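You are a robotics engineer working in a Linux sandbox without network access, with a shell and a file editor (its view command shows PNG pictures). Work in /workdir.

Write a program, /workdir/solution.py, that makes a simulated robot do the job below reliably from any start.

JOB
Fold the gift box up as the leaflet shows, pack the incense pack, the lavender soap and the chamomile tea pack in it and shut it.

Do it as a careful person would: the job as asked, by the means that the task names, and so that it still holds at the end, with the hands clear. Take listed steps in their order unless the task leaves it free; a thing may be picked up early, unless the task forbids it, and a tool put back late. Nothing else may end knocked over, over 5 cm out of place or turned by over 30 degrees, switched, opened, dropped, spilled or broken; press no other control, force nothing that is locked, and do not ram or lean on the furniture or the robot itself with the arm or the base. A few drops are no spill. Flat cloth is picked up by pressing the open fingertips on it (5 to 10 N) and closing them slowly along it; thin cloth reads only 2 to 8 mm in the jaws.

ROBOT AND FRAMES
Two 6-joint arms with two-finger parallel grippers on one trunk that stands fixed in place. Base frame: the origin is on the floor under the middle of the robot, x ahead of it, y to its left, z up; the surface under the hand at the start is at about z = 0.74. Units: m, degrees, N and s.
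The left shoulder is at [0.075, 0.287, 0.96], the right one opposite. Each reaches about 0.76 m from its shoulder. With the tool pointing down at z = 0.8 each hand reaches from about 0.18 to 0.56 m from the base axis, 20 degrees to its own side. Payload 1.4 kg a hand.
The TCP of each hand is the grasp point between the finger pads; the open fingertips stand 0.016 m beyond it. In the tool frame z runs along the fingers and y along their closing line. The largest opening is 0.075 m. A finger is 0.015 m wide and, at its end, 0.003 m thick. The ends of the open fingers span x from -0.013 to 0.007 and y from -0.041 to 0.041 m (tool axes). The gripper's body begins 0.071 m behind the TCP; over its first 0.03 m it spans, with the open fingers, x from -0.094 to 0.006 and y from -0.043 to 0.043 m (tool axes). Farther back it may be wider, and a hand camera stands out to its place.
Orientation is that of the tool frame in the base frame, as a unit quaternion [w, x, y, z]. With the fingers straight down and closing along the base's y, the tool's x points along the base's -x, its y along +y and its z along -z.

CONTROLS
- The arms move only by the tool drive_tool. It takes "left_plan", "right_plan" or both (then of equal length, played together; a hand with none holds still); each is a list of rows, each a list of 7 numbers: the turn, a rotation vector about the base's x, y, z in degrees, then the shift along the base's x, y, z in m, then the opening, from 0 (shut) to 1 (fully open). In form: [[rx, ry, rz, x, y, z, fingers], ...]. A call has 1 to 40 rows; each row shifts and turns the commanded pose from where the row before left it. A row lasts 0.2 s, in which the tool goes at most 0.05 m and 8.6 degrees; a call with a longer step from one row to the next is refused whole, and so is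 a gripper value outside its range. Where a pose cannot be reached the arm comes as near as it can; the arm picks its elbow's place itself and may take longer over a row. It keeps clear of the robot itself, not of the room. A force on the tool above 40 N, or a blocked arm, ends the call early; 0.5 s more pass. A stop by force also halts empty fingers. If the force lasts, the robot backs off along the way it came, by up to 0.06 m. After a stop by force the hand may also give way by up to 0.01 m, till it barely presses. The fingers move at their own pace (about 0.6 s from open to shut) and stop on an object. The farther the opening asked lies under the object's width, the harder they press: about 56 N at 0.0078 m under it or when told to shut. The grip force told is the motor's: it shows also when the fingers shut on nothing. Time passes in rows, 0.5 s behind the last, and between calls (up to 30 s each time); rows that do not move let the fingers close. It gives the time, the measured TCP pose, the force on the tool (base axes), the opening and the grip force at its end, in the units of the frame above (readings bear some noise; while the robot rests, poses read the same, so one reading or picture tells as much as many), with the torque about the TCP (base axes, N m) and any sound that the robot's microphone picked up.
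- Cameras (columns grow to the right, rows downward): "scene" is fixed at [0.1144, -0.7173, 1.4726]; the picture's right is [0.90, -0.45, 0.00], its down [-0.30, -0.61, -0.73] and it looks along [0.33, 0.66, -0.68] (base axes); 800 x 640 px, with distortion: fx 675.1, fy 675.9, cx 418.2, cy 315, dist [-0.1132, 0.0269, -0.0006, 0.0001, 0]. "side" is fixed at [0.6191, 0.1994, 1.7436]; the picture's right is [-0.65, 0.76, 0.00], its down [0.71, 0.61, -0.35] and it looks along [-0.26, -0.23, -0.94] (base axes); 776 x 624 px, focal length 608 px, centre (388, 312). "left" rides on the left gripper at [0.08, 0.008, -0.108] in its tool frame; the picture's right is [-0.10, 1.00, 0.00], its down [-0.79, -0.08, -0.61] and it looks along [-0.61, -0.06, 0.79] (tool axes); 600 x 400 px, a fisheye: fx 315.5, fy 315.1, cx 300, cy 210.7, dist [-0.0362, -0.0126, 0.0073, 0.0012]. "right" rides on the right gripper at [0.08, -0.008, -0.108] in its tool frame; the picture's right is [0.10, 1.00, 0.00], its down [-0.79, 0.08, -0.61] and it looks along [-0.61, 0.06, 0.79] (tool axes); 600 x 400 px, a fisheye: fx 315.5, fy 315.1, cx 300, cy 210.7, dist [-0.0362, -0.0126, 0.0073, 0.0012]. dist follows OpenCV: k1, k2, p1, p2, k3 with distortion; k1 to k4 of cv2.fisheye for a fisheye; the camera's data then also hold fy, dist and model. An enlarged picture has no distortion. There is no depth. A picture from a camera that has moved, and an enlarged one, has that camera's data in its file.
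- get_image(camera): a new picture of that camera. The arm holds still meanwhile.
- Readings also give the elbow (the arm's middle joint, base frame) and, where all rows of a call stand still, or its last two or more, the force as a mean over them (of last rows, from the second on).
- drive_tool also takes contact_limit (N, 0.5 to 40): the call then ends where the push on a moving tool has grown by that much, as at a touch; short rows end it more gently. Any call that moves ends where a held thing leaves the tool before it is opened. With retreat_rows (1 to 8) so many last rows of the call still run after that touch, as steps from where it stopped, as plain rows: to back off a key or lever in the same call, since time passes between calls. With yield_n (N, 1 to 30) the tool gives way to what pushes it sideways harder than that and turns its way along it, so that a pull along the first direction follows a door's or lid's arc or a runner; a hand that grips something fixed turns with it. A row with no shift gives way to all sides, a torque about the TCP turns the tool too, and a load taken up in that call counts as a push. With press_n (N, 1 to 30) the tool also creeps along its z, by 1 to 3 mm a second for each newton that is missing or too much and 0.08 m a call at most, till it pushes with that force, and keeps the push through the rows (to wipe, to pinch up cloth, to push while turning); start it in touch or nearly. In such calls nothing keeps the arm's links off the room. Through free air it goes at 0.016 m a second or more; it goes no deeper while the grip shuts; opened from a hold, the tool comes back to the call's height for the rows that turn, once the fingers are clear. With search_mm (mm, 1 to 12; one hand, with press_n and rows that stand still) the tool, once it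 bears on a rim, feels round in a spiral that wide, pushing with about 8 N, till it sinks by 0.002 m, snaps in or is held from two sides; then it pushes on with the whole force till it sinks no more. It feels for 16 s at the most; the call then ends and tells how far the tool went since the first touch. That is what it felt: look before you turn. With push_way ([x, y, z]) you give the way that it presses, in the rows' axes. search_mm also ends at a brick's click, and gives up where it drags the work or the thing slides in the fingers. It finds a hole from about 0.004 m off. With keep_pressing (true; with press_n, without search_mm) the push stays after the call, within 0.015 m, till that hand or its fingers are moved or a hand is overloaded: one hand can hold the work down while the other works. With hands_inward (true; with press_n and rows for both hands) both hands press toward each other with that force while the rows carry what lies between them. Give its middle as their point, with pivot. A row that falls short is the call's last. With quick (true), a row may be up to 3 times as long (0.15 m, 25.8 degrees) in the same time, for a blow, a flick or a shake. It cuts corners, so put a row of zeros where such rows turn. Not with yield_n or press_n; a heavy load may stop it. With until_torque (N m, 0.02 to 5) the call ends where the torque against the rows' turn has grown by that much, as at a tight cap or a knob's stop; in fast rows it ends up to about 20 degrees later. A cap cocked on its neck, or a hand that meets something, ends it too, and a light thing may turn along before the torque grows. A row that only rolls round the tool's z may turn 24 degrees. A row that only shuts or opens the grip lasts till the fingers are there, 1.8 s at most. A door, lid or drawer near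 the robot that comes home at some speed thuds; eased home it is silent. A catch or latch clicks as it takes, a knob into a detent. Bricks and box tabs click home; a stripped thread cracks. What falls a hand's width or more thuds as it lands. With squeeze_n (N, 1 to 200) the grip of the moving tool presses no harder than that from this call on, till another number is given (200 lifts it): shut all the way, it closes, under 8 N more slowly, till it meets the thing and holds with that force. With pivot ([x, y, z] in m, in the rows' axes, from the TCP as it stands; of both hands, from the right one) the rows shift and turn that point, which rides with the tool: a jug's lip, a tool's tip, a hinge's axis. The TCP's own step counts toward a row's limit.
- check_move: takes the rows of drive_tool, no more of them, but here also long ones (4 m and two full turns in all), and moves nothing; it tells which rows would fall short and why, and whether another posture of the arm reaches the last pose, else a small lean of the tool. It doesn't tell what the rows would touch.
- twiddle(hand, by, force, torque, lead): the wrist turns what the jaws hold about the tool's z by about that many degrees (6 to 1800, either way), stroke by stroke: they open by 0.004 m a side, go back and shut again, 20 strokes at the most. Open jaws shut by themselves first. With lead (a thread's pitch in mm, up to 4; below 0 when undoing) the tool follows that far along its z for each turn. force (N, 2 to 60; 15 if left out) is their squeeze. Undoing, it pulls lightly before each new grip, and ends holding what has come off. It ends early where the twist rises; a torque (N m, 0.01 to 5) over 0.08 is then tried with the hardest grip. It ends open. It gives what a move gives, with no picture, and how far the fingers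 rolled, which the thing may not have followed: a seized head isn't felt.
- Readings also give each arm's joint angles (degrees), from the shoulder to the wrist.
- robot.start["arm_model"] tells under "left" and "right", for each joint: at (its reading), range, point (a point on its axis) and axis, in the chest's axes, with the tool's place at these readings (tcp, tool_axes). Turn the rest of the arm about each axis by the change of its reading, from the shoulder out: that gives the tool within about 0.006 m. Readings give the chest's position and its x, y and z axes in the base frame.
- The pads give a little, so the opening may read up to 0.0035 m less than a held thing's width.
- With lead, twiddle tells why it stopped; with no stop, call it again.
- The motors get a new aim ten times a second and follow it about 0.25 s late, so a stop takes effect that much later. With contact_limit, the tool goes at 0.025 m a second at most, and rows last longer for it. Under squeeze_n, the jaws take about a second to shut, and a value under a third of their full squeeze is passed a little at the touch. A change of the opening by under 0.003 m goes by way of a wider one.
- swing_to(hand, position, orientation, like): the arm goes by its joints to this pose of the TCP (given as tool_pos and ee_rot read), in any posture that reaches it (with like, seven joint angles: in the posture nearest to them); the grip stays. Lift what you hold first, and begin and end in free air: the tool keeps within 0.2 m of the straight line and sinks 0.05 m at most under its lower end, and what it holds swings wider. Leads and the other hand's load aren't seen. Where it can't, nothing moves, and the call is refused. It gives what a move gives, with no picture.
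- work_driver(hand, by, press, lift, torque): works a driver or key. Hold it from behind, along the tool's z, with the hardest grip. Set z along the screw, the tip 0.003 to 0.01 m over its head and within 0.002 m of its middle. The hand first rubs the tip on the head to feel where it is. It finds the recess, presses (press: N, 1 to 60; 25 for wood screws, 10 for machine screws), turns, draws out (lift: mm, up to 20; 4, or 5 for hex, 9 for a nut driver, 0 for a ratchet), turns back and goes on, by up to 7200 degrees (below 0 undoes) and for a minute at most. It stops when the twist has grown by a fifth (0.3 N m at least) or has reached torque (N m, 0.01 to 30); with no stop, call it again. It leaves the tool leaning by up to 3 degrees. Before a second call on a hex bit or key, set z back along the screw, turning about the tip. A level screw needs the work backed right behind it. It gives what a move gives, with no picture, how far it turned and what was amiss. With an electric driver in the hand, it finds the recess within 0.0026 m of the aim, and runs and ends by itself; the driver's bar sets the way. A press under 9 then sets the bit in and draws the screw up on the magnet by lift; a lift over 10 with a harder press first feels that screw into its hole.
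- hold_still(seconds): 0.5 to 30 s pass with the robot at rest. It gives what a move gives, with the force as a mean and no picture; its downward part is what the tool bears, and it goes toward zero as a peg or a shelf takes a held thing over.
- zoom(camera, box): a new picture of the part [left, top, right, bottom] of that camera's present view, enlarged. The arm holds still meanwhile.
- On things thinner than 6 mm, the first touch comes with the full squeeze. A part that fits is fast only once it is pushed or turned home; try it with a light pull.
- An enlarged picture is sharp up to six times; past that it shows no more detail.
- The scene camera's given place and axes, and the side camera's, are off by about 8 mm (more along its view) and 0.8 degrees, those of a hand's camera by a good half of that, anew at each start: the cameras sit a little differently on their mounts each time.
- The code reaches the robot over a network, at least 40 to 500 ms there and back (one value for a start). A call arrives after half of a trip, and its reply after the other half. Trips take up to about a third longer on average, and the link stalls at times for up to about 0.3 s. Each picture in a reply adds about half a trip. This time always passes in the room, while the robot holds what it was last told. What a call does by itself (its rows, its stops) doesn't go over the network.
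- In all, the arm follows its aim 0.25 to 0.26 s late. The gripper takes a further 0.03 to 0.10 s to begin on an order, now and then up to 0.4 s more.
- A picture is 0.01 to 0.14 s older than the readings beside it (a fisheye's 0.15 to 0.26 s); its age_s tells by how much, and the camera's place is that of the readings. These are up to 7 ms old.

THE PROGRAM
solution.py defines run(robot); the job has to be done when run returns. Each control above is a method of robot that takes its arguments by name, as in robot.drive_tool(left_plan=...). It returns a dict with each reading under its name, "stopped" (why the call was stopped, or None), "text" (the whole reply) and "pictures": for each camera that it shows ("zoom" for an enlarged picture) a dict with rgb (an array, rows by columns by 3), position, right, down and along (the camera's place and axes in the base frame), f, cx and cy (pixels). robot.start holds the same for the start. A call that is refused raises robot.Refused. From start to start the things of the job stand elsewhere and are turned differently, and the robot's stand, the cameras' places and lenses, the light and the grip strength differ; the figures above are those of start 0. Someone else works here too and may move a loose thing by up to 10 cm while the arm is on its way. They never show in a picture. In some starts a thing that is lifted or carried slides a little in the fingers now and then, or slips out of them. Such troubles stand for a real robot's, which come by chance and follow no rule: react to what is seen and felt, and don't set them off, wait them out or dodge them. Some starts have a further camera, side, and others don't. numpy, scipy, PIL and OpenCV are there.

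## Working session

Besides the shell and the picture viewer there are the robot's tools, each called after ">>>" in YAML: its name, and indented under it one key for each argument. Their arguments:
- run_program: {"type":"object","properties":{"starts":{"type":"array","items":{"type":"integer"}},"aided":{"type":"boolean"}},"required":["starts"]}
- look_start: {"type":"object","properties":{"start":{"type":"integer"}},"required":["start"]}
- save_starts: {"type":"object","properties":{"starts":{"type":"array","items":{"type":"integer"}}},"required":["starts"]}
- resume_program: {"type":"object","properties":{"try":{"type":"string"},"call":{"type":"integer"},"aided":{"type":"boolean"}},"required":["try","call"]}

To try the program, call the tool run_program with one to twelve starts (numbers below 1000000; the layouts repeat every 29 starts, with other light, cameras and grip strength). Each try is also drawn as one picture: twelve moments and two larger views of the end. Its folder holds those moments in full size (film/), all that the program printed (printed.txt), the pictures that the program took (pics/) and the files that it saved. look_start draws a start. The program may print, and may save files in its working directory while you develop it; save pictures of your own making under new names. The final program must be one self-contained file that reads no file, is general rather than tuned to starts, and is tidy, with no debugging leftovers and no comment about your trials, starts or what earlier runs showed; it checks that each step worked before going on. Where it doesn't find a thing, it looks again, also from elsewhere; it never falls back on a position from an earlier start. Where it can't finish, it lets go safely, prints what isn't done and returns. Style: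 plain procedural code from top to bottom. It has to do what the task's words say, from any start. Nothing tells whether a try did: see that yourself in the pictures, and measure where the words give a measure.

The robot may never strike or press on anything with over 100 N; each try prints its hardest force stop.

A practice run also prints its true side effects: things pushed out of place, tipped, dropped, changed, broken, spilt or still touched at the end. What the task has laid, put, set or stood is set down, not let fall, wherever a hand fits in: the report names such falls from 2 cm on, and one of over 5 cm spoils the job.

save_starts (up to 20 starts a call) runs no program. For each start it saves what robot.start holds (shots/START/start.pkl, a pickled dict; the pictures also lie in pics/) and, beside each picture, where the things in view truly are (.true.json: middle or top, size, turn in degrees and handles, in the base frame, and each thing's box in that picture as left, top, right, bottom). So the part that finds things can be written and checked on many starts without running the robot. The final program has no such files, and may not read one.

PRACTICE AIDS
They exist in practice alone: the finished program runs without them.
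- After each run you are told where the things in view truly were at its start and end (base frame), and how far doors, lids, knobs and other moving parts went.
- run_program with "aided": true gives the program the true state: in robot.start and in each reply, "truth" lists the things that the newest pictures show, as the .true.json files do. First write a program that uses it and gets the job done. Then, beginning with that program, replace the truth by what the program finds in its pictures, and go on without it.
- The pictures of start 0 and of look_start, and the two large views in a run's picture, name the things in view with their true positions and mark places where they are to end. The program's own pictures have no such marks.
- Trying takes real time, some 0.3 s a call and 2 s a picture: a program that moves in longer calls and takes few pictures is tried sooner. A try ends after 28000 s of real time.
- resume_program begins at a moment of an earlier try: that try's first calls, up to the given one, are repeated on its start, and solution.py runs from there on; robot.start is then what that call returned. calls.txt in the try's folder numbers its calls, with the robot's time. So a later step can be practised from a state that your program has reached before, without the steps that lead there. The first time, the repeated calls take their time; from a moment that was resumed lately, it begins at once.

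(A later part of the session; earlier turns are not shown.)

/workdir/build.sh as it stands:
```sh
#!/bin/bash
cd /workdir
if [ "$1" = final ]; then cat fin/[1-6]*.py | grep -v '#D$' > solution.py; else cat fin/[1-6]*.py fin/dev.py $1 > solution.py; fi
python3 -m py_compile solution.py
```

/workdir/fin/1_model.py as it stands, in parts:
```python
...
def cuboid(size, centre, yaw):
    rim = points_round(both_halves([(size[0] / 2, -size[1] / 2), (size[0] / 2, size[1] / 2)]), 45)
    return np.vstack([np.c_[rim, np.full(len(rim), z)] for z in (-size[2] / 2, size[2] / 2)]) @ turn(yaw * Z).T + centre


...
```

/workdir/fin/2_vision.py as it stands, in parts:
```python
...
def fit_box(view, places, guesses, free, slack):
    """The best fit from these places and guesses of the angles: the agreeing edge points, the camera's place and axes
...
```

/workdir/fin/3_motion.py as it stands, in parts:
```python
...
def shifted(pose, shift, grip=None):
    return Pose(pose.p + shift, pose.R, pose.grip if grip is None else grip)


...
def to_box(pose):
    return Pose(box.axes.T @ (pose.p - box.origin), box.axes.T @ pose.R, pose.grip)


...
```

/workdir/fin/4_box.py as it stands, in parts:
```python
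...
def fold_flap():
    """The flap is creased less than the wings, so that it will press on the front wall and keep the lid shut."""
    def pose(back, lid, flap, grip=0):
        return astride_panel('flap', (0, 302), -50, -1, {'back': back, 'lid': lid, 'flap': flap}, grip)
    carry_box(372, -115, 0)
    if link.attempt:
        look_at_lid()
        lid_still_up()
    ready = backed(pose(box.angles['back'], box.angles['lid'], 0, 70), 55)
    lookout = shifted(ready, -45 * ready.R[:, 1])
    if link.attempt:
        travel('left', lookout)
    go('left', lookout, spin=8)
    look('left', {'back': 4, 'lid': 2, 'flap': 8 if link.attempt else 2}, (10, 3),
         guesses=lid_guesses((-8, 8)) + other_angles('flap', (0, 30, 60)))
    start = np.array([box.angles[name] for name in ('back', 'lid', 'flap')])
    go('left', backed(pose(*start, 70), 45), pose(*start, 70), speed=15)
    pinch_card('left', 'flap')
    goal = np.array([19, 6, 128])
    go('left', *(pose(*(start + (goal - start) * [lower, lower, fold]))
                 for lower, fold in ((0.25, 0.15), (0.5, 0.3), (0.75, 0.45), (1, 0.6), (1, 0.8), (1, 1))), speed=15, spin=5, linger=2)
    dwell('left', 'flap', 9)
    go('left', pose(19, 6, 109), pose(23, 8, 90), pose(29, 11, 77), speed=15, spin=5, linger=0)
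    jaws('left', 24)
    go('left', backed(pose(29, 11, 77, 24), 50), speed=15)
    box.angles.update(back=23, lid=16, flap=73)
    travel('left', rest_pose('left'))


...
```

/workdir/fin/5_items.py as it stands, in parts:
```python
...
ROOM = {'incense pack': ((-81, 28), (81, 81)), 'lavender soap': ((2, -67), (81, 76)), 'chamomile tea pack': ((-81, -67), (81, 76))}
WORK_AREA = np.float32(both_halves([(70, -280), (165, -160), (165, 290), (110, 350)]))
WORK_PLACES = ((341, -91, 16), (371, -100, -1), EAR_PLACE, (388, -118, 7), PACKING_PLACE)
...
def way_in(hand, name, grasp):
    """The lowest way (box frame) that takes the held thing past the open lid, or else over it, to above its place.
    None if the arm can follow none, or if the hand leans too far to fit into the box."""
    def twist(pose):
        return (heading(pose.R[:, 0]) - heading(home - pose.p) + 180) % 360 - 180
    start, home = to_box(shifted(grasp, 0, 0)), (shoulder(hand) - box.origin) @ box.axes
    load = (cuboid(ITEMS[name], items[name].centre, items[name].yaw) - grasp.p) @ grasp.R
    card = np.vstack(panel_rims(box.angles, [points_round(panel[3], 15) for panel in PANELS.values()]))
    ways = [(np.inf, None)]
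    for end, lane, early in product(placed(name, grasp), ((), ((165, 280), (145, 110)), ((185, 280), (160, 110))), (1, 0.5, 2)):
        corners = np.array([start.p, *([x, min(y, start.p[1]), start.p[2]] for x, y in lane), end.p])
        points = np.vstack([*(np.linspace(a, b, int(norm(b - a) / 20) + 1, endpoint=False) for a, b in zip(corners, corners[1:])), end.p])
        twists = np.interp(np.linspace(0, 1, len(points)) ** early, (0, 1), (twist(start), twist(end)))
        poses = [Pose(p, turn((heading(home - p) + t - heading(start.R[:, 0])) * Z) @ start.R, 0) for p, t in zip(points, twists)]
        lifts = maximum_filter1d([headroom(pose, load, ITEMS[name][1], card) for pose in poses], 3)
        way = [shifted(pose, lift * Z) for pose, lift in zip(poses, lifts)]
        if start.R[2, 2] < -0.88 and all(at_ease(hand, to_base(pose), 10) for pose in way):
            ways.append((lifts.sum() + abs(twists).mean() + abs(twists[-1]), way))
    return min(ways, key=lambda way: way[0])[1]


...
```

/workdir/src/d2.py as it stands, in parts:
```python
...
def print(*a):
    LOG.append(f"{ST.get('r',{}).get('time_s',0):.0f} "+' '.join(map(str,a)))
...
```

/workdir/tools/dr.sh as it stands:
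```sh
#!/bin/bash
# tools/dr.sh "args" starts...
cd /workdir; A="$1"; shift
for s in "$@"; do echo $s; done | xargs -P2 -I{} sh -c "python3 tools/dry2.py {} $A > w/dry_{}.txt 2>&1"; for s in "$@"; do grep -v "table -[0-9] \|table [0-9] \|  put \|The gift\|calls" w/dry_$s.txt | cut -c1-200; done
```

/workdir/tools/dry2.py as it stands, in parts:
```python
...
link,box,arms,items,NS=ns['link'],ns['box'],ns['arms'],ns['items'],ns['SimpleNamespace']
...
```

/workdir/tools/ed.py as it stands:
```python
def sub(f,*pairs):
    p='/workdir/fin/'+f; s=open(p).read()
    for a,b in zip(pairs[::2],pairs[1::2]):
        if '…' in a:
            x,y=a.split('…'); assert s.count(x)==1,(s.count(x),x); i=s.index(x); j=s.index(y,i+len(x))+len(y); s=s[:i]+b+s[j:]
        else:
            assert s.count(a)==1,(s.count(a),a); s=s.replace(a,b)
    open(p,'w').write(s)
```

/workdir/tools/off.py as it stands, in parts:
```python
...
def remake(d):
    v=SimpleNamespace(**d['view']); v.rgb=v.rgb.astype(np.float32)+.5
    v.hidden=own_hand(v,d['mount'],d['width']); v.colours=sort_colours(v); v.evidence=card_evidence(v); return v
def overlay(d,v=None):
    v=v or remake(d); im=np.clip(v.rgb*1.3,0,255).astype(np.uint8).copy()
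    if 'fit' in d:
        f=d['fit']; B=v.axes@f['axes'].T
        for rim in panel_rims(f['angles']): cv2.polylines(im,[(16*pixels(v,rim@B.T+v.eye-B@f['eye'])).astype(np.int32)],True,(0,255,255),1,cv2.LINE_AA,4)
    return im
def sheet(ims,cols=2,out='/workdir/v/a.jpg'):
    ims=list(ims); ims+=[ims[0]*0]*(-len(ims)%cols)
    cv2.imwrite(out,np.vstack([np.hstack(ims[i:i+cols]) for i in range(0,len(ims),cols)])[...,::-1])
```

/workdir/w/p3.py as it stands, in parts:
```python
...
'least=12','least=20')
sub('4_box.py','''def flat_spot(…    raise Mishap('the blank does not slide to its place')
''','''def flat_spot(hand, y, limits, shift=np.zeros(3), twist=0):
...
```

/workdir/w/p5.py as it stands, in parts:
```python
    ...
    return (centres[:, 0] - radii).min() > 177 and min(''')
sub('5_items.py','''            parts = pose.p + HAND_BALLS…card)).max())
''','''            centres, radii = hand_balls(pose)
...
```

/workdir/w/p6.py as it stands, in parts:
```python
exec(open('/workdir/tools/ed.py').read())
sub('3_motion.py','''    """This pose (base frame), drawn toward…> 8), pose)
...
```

View /workdir/v/a.jpg

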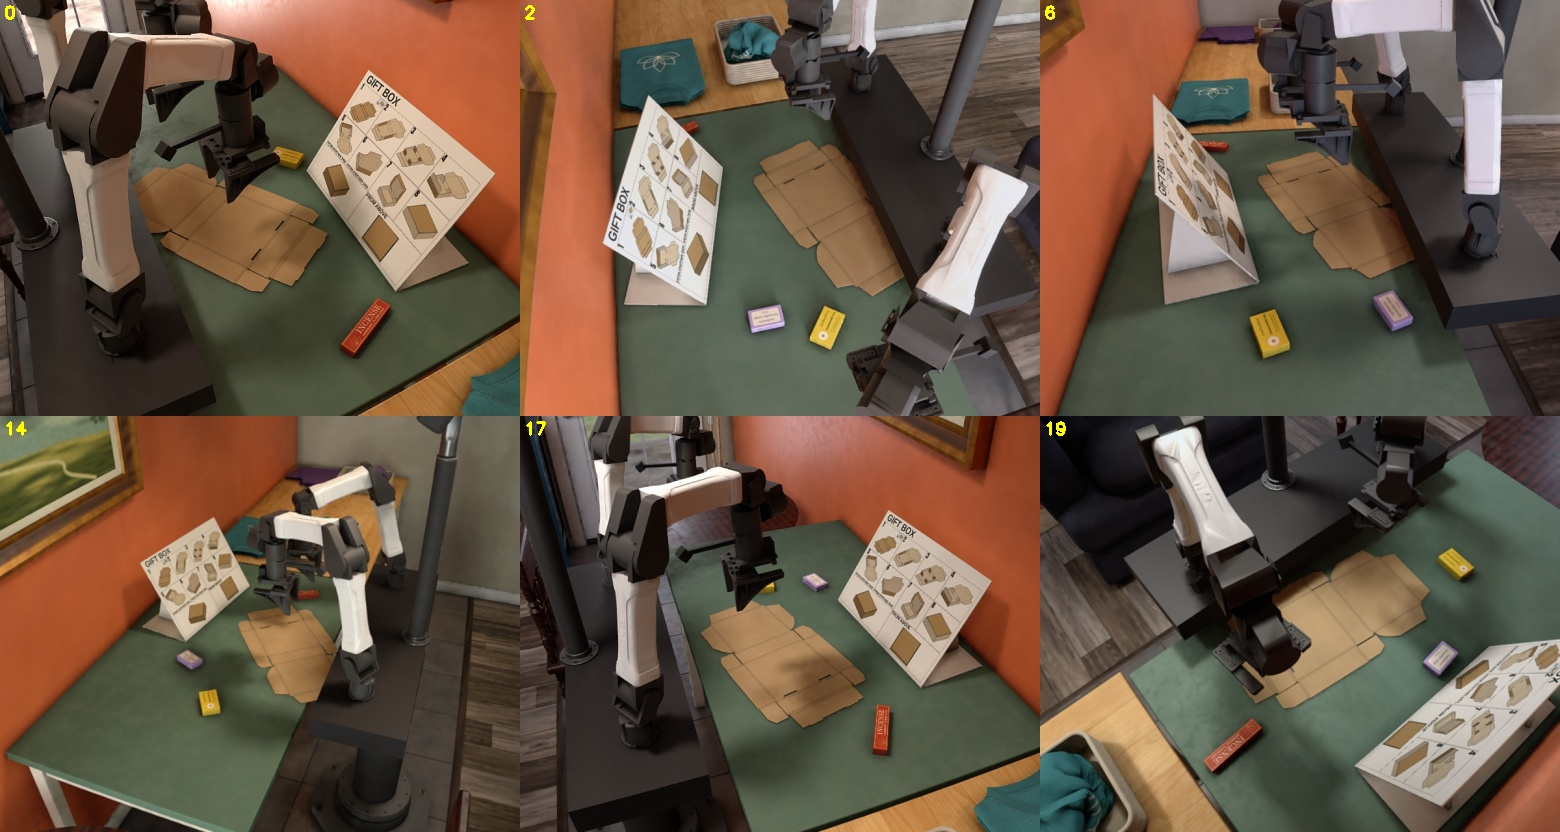

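```bash
cd /workdir; cat > w/e.py <<'E'
exec(open('tools/ed.py').read())
sub('5_items.py',"corners = np.array([start.p, *([x, min(y, start.p[1]), start.p[2]] for x, y in lane), end.p])",
"corners = np.array([start.p, drawn_in, *([x, min(y, drawn_in[1]), drawn_in[2]] for x, y in lane), end.p])",
"""    load = (cuboid(""","""    drawn_in = to_box(shifted(grasp, min(0, LEAFLET_X - 40 - grasp.p[0]) * X)).p
    load = (cuboid(""",
"WORK_AREA =","LEAFLET_X = 560\nWORK_AREA =")
E
python3 w/e.py; tools/dr.sh skip 0 1 2 3 4 5 6 7 8 9 10 11 12 13 14 15 16 17 18 19 | grep -v "box 14 ('item"
```

```text
start 0
  way ince right [ 465. -408.] tilt 15 (25, '46 47 47 47 47 48 48 80 85 85 82 70 80', 4, 180) 0.7
  way lave left [506. 307.] tilt 15 (22, '46 46 46 46 46 46 56 88 84 84 84', 162, 90) 0.6
  way cham left [573. 127.] tilt 25 (17, '47 89 117 121 120 106 84 66 78', 95, 90) 0.3
start 1
  way ince right [ 571. -393.] tilt 15 (27, '46 46 47 47 47 47 48 48 75 85 85 81 78 80', 37, -180) 0.5
  way lave left [336. 369.] tilt 15 (30, '46 46 46 46 46 46 46 48 85 91 91 85 84 84 84', 173, 90) 0.8
  way cham left [516. 310.] tilt 15 (25, '46 46 46 82 99 101 99 100 97 85 84 65 78', 160, 90) 0.7
start 2
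  41 /7 drag_box/drag_stroke/ask  plate 12 ('hand3', 'plate', 'left', 4)
  42 /4 drag_box/drag_stroke/ask  plate 11 ('hand3', 'plate', 'left', 1)
  way ince right [ 611. -345.] tilt 25 (26, '47 47 47 47 47 47 47 48 84 85 85 82 80', 44, -180) 0.6
  way lave left [516. 310.] tilt 15 (22, '46 46 46 64 92 96 94 87 84 84 84', 162, 90) 0.7
  way cham left [366. 369.] tilt 15 (31, '46 46 46 46 46 46 73 97 100 101 102 97 85 84 65 78', 168, 90) 0.5
start 3
  way ince right [ 486. -429.] tilt 15 (26, '46 47 47 47 47 48 48 48 85 85 85 74 80', 12, -180) 0.5
  way lave left [603. 369.] tilt 25 (29, '47 47 47 47 47 47 47 81 113 117 118 116 99 84 79', 173, 90) 0.5
  way cham left [456. 369.] tilt 15 (28, '46 46 46 46 50 91 100 100 101 99 91 84 81 78', 162, 90) 0.5
start 4
  41 /11 drag_box/drag_stroke/ask  joints (-7, 'left', 6, [14, 75, 18, 67, 87, 37])
  way ince right [ 576. -369.] tilt 15 (26, '46 46 47 47 47 47 48 48 85 86 85 81 80', 38, 180) 0.7
  way lave left [521. 393.] tilt 15 (26, '46 46 58 89 89 81 67 48 79 84 84 84 84', 168, 90) 0.7
  way cham left [366. 369.] tilt 15 (31, '46 46 46 46 46 46 73 97 100 101 102 97 85 84 65 78', 168, 90) 0.7
start 5
  way ince right [ 576. -369.] tilt 15 (26, '46 46 47 47 47 47 48 48 85 86 85 81 80', 38, 180) 0.8
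  way lave left [601. 239.] tilt 25 (21, '49 70 70 96 117 133 131 125 113 84 78', 146, 90) 0.5
  way cham left [496. 309.] tilt 15 (25, '46 46 46 46 64 83 106 106 98 84 83 65 78', 160, 90) 0.7
start 6
  way ince right [ 631. -321.] tilt 25 (26, '47 47 47 47 47 47 47 48 85 85 86 82 80', 50, 180) 0.8
  way lave left [336. 428.] tilt 15 (31, '46 46 46 46 46 46 46 46 69 91 91 85 84 84 84 79', 176, 90) 0.7
  way cham left [465. 378.] tilt 15 (29, '46 46 46 46 46 46 46 46 78 110 110 84 83 62 78', 165, 90) 0.7
start 7
  way ince right [ 516. -518.] tilt 15 (31, '46 47 47 47 47 47 48 48 48 48 78 85 85 82 73 80', 18, 180) 0.9
  way lave left [599. 145.] tilt 25 (16, '47 92 117 121 121 113 88 84', 129, 90) 0.4
  way cham left [486. 340.] tilt 15 (26, '46 46 46 56 93 101 101 100 99 91 84 80 78', 160, 90) 0.8
start 8
  way ince right [ 603. -369.] tilt 25 (28, '47 47 47 47 47 47 47 48 48 85 86 85 81 80', 41, 180) 0.6
  way lave left [603. 310.] tilt 25 (26, '47 47 47 47 47 62 106 118 118 118 111 88 84', 168, 90) 0.7
  way cham left [396. 369.] tilt 15 (30, '46 46 46 46 46 47 90 100 100 101 98 91 84 81 78', 165, 90) 0.6
start 9
  way ince right [ 426. -488.] tilt 15 (28, '46 47 47 47 47 47 48 48 48 84 85 85 74 80', -4, 180) 0.8
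  way lave left [426. 369.] tilt 15 (26, '46 46 46 46 46 53 88 93 92 86 84 84 84', 168, 90) 0.6
  way cham left [603. 310.] tilt 25 (29, '47 47 47 47 47 83 117 124 124 122 114 97 84 65 78', 165, 90) 0.8
start 10
  48 /21 drag_box/drag_stroke/ask  plate 13 ('hand1', 'plate', 'right', 19)
  49 /4 drag_box/drag_stroke/ask  plate 13 ('hand1', 'plate', 'right', 1)
  way ince right [ 408. -495.] tilt 15 (28, '46 47 47 47 47 47 48 48 48 84 85 86 77 80', -4, -180) 0.9
  way lave left [516. 310.] tilt 15 (22, '46 46 46 64 92 96 94 87 84 84 84', 162, 90) 0.6
  way cham left [396. 369.] tilt 15 (30, '46 46 46 46 46 47 90 100 100 101 98 91 84 81 78', 165, 90) 0.9
start 11
  way ince right [ 366. -428.] tilt 15 (25, '46 47 47 47 47 48 48 73 85 85 82 79 80', -4, 180) 0.9
  way lave right [ 603. -310.] tilt 25 (21, '47 47 47 47 47 47 63 85 85 85 85', 70, -90) 0.6
  way cham left [539. 387.] tilt 15 (29, '46 46 46 46 84 100 104 104 98 101 98 84 84 66 78', 165, 90) 0.7
start 12
  way ince right [ 486. -429.] tilt 15 (26, '46 47 47 47 47 48 48 48 85 85 85 74 80', 12, -180) 0.6
  way lave left [336. 369.] tilt 15 (30, '46 46 46 46 46 46 46 48 85 91 91 85 84 84 84', 173, 90) 0.8
  way cham left [516. 310.] tilt 15 (25, '46 46 46 82 99 101 99 100 97 85 84 65 78', 160, 90) 0.6
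start 13
  way ince left [603. 428.] tilt 25 (32, '47 47 47 47 47 47 71 120 154 154 151 127 114 87 84 84', 176, 180) 0.8
  way lave right [ 336. -428.] tilt 15 (22, '46 47 47 47 47 48 48 85 85 85 85', 38, -90) 0.8
  way cham right [ 576. -340.] tilt 15 (21, '46 46 47 47 47 48 76 86 86 86 86', 32, -90) 0.5
start 14
  way ince right [ 366. -428.] tilt 15 (25, '46 47 47 47 47 48 48 73 85 85 82 79 80', -4, 180) 0.6
  way lave left [617. 209.] tilt 25 (21, '47 47 56 74 110 115 117 116 100 84 79', 165, 90) 0.6
  way cham left [475. 368.] tilt 15 (28, '46 46 46 46 46 46 46 46 111 111 85 84 80 78', 162, 90) 0.7
start 15
  way ince right [ 579. -461.] tilt 25 (30, '47 47 47 47 47 47 47 48 48 48 85 85 86 77 80', 26, -180) 0.8
  way lave left [603. 310.] tilt 25 (26, '47 47 47 47 47 62 106 118 118 118 111 88 84', 168, 90) 0.6
  way cham left [456. 369.] tilt 15 (28, '46 46 46 46 50 91 100 100 101 99 91 84 81 78', 162, 90) 0.6
start 16
  way ince right [ 336. -428.] tilt 15 (25, '46 47 47 47 47 48 48 77 85 85 84 81 80', -4, -180) 0.7
  way lave left [516. 310.] tilt 15 (22, '46 46 46 64 92 96 94 87 84 84 84', 162, 90) 0.5
  way cham left [366. 369.] tilt 15 (31, '46 46 46 46 46 46 73 97 100 101 102 97 85 84 65 78', 168, 90) 0.6
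start 17
  1 /11 find_blank/survey/ask  joints (2, 'right', 0, [27, 15, 80, 86, 90, 20])
  way ince right [ 576. -399.] tilt 15 (27, '46 46 47 47 47 47 48 48 76 85 85 81 78 80', 36, 180) 0.6
  way lave left [603. 310.] tilt 25 (26, '47 47 47 47 47 62 106 118 118 118 111 88 84', 168, 90) 0.6
  way cham left [486. 369.] tilt 15 (28, '46 46 46 46 50 91 100 100 101 99 91 84 81 78', 162, 90) 0.5
start 18
  way ince right [ 486. -429.] tilt 15 (26, '46 47 47 47 47 48 48 48 85 85 85 74 80', 12, -180) 0.5
  way lave left [603. 428.] tilt 25 (32, '47 47 47 47 47 47 47 47 54 101 116 117 117 111 89 84', 176, 90) 0.7
  way cham left [514. 339.] tilt 15 (26, '46 46 46 46 46 46 57 110 111 84 85 81 78', 160, 90) 0.6
start 19
  way ince right [ 426. -488.] tilt 15 (28, '46 47 47 47 47 47 48 48 48 84 85 85 74 80', -4, 180) 0.7
  way lave left [546. 310.] tilt 15 (23, '46 46 46 46 81 95 95 87 84 84 84 79', 165, 90) 0.4
  way cham left [396. 369.] tilt 15 (30, '46 46 46 46 46 47 90 100 100 101 98 91 84 81 78', 165, 90) 0.6
```

```bash
cd /workdir; grep -h "look#.* flap" runs/063_start*/log.txt runs/059_start*/log.txt | cut -c1-150; grep -n "look#.* flap" runs/063_start{2,9}/log.txt | cut -c1-60;  cat > w/t24.py <<'E'
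exec(open('/workdir/tools/off.py').read())
ims=[]
for run in sys.argv[1:]:
    for i,d in enumerate(load(run)):
        if 'flap' in (d.get('free') or {}):
            v=remake(d)
            f=fit_box(v,[(d['origin'],d['axes'])],[d['angles']]+[{**d['angles'],**g} for g in d['guesses']],d['free'],d['slack'])
            print(run,i,f.count,round(f.bare,2),[(n,round(d['angles'].get(n,0)),round(d['fit']['angles'][n]),round(f.angles[n]),round(d['true'][n])) for n in d['free']])
            ims.append(overlay({**d,'fit':vars(f)},v))
sheet(ims,3)
E
python3 w/t24.py 063_start{2,9,1,3,6,10}
```

```text
685 look#54 l n58 b0.05 d 4,-2,1 t -1,0,0 back39(18) lid14(14) flap-0(-6) est 372,-115,0 true 369,-121,3
757 look#69 l n60 b0.06 d 1,2,0 t -1,0,0 back37(16) lid16(15) flap0(-8) est 372,-115,0 true 373,-115,1
727 look#60 l n66 b0.05 d 2,-2,-1 t 2,0,1 back36(17) lid14(16) flap1(0) est 372,-115,0 true 378,-119,0
686 look#53 l n54 b0.05 d 1,-3,0 t 1,0,-1 back32(16) lid14(15) flap-0(-9) est 372,-115,0 true 377,-121,-1
687 look#62 l n29 b0.05 d 7,-9,1 t -2,-1,0 back40(17) lid13(13) flap-0(-4) est 372,-115,0 true 370,-111,3
766 look#69 l n56 b0.08 d -2,6,-1 t 0,-1,-2 back32(15) lid15(16) flap0(-9) est 372,-115,0 true 373,-117,1
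632 look#55 l n59 b0.02 d 0,4,0 t 0,0,-2 back35(13) lid14(13) flap-1(-8) est 372,-115,0 true 375,-118,1
735 look#66 l n70 b0.09 d 1,1,-1 t 2,0,0 back36(17) lid13(16) flap-0(-7) est 372,-115,0 true 372,-110,1
748 look#60 l n59 b0.06 d -5,-1,-2 t 3,1,0 back36(15) lid11(15) flap-1(-7) est 372,-115,0 true 377,-117,0
715 look#62 l n28 b0.04 d 4,-9,1 t -2,-1,1 back41(18) lid13(13) flap-0(-8) est 372,-115,0 true 371,-111,3
821 look#59 l n60 b0.08 d -4,12,-1 t 1,1,0 back39(16) lid15(17) flap0(-7) est 372,-115,0 true 374,-115,2
689 look#53 l n63 b0.07 d -1,5,-1 t -1,-1,1 back36(16) lid13(16) flap0(-5) est 372,-115,0 true 375,-115,1
713 look#56 l n50 b0.06 d -2,8,-1 t 3,1,1 back32(18) lid14(14) flap-0(-9) est 372,-115,0 true 376,-117,1
runs/063_start2/log.txt:151:687 look#62 l n29 b0.05 d 7,-9,1
runs/063_start9/log.txt:154:735 look#66 l n70 b0.09 d 1,1,-1
063_start2 62 28 0.05 [('back', 35, 40, 40, 17), ('lid', 14, 13, 13, 13), ('flap', 0, 0, 0, -4)]
063_start9 66 70 0.09 [('back', 34, 36, 36, 17), ('lid', 13, 13, 13, 16), ('flap', 0, 0, 0, -7)]
063_start1 54 57 0.05 [('back', 37, 39, 41, 18), ('lid', 14, 14, 13, 14), ('flap', 0, 0, 0, -6)]
063_start3 69 56 0.08 [('back', 32, 32, 32, 15), ('lid', 14, 15, 15, 16), ('flap', 0, 0, 0, -9)]
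063_start6 55 58 0.02 [('back', 33, 35, 35, 13), ('lid', 14, 14, 14, 13), ('flap', 0, -1, -1, -8)]
063_start10 69 61 0.06 [('back', 35, 37, 37, 16), ('lid', 15, 16, 16, 15), ('flap', 0, 0, 0, -8)]
```

View /workdir/v/a.jpg

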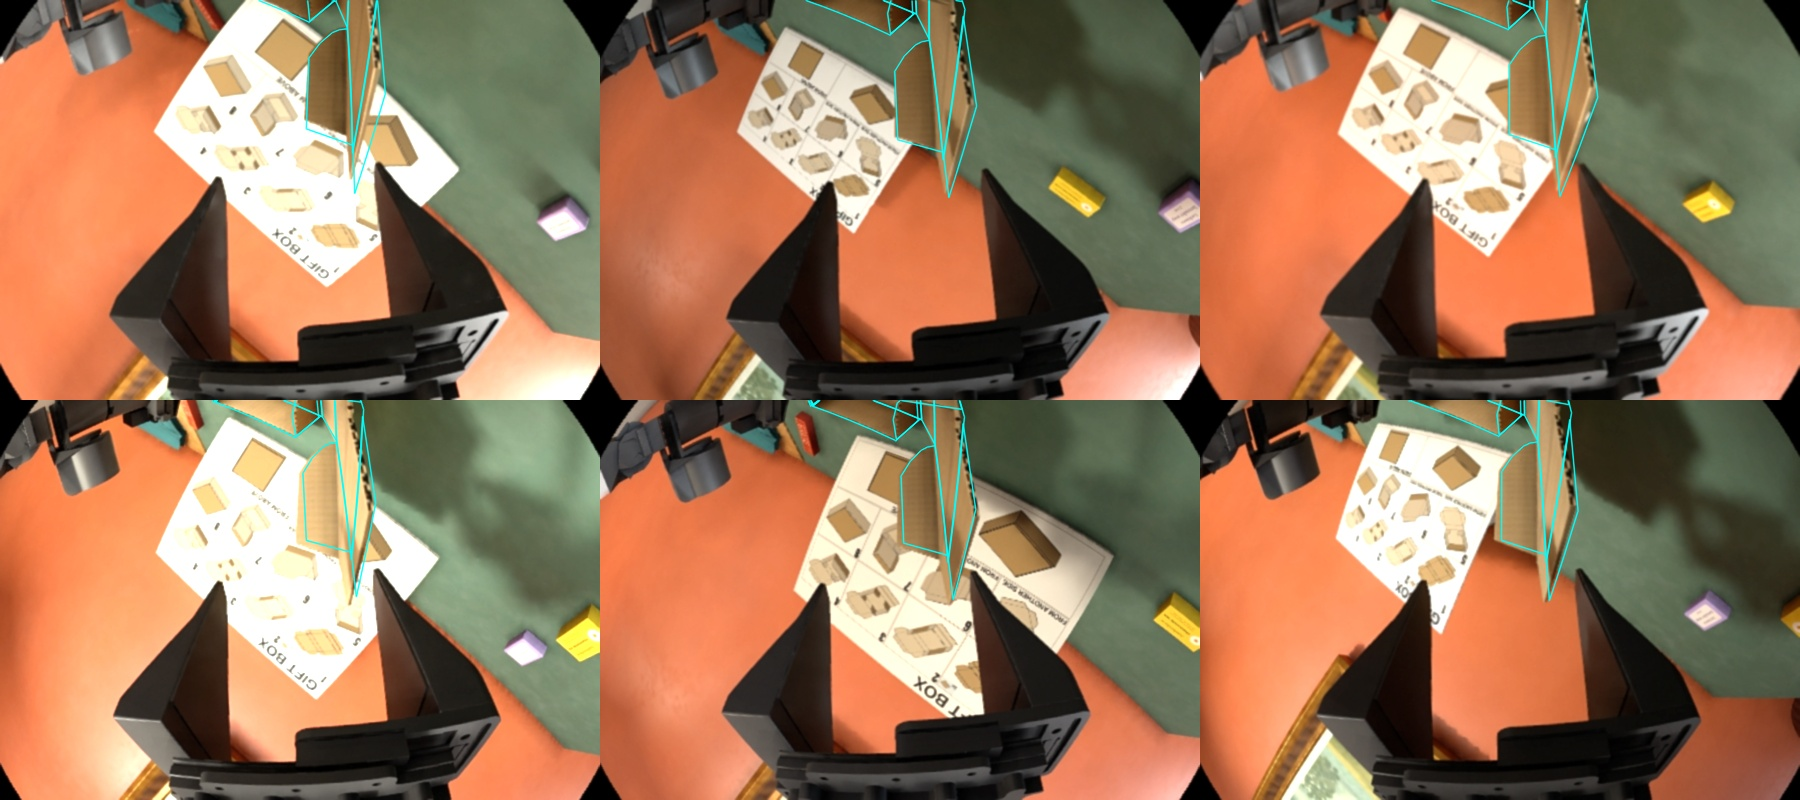

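```bash
cd /workdir; cat > w/e.py <<'E'
exec(open('tools/ed.py').read())
sub('4_box.py',"lookout = shifted(ready, -45 * ready.R[:, 1])","lookout = shifted(ready, -(45 + 12 * link.attempt) * ready.R[:, 1])")
E
python3 w/e.py; (python3 tools/dry2.py 15 retry > w/dry_r.txt 2>&1 &) ; python3 tools/dry2.py 15 > w/dry_n.txt 2>&1; sleep 20; for f in n r; do grep -v "table -[0-9] \|table [0-9] \|  put \|  way" w/dry_$f.txt | cut -c1-170; done; ./build.sh
```

```text
start 15
  238 /2 pack/carry_in/ask  box 14 ('item', 'rear+', 'right', 0)
The gift box is folded, packed and shut.
  calls 293 rows 3161
start 15
  268 /3 start_afresh/let_go/jaws/ask  box 7 ('f+0', 'inner', 'right', 0)
  270 /5 start_afresh/let_go/ask  box 7 ('f+0', 'inner', 'right', 0)
  293 /3 start_afresh/let_go/jaws/ask  box 7 ('f+0', 'inner', 'right', 0)
  296 /5 start_afresh/let_go/ask  box 7 ('f+0', 'inner', 'right', 0)
  319 /3 start_afresh/let_go/jaws/ask  box 7 ('f+1', 'inner', 'right', 0)
  322 /5 start_afresh/let_go/ask  box 7 ('f+0', 'inner', 'right', 1)
  345 /3 start_afresh/let_go/jaws/ask  box 7 ('f+0', 'inner', 'right', 0)
  347 /5 start_afresh/let_go/ask  box 7 ('f+0', 'inner', 'right', 0)
  377 /2 pack/carry_in/ask  box 14 ('item', 'rear+', 'right', 0)
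The gift box is folded, packed and shut.
  calls 453 rows 5164
```

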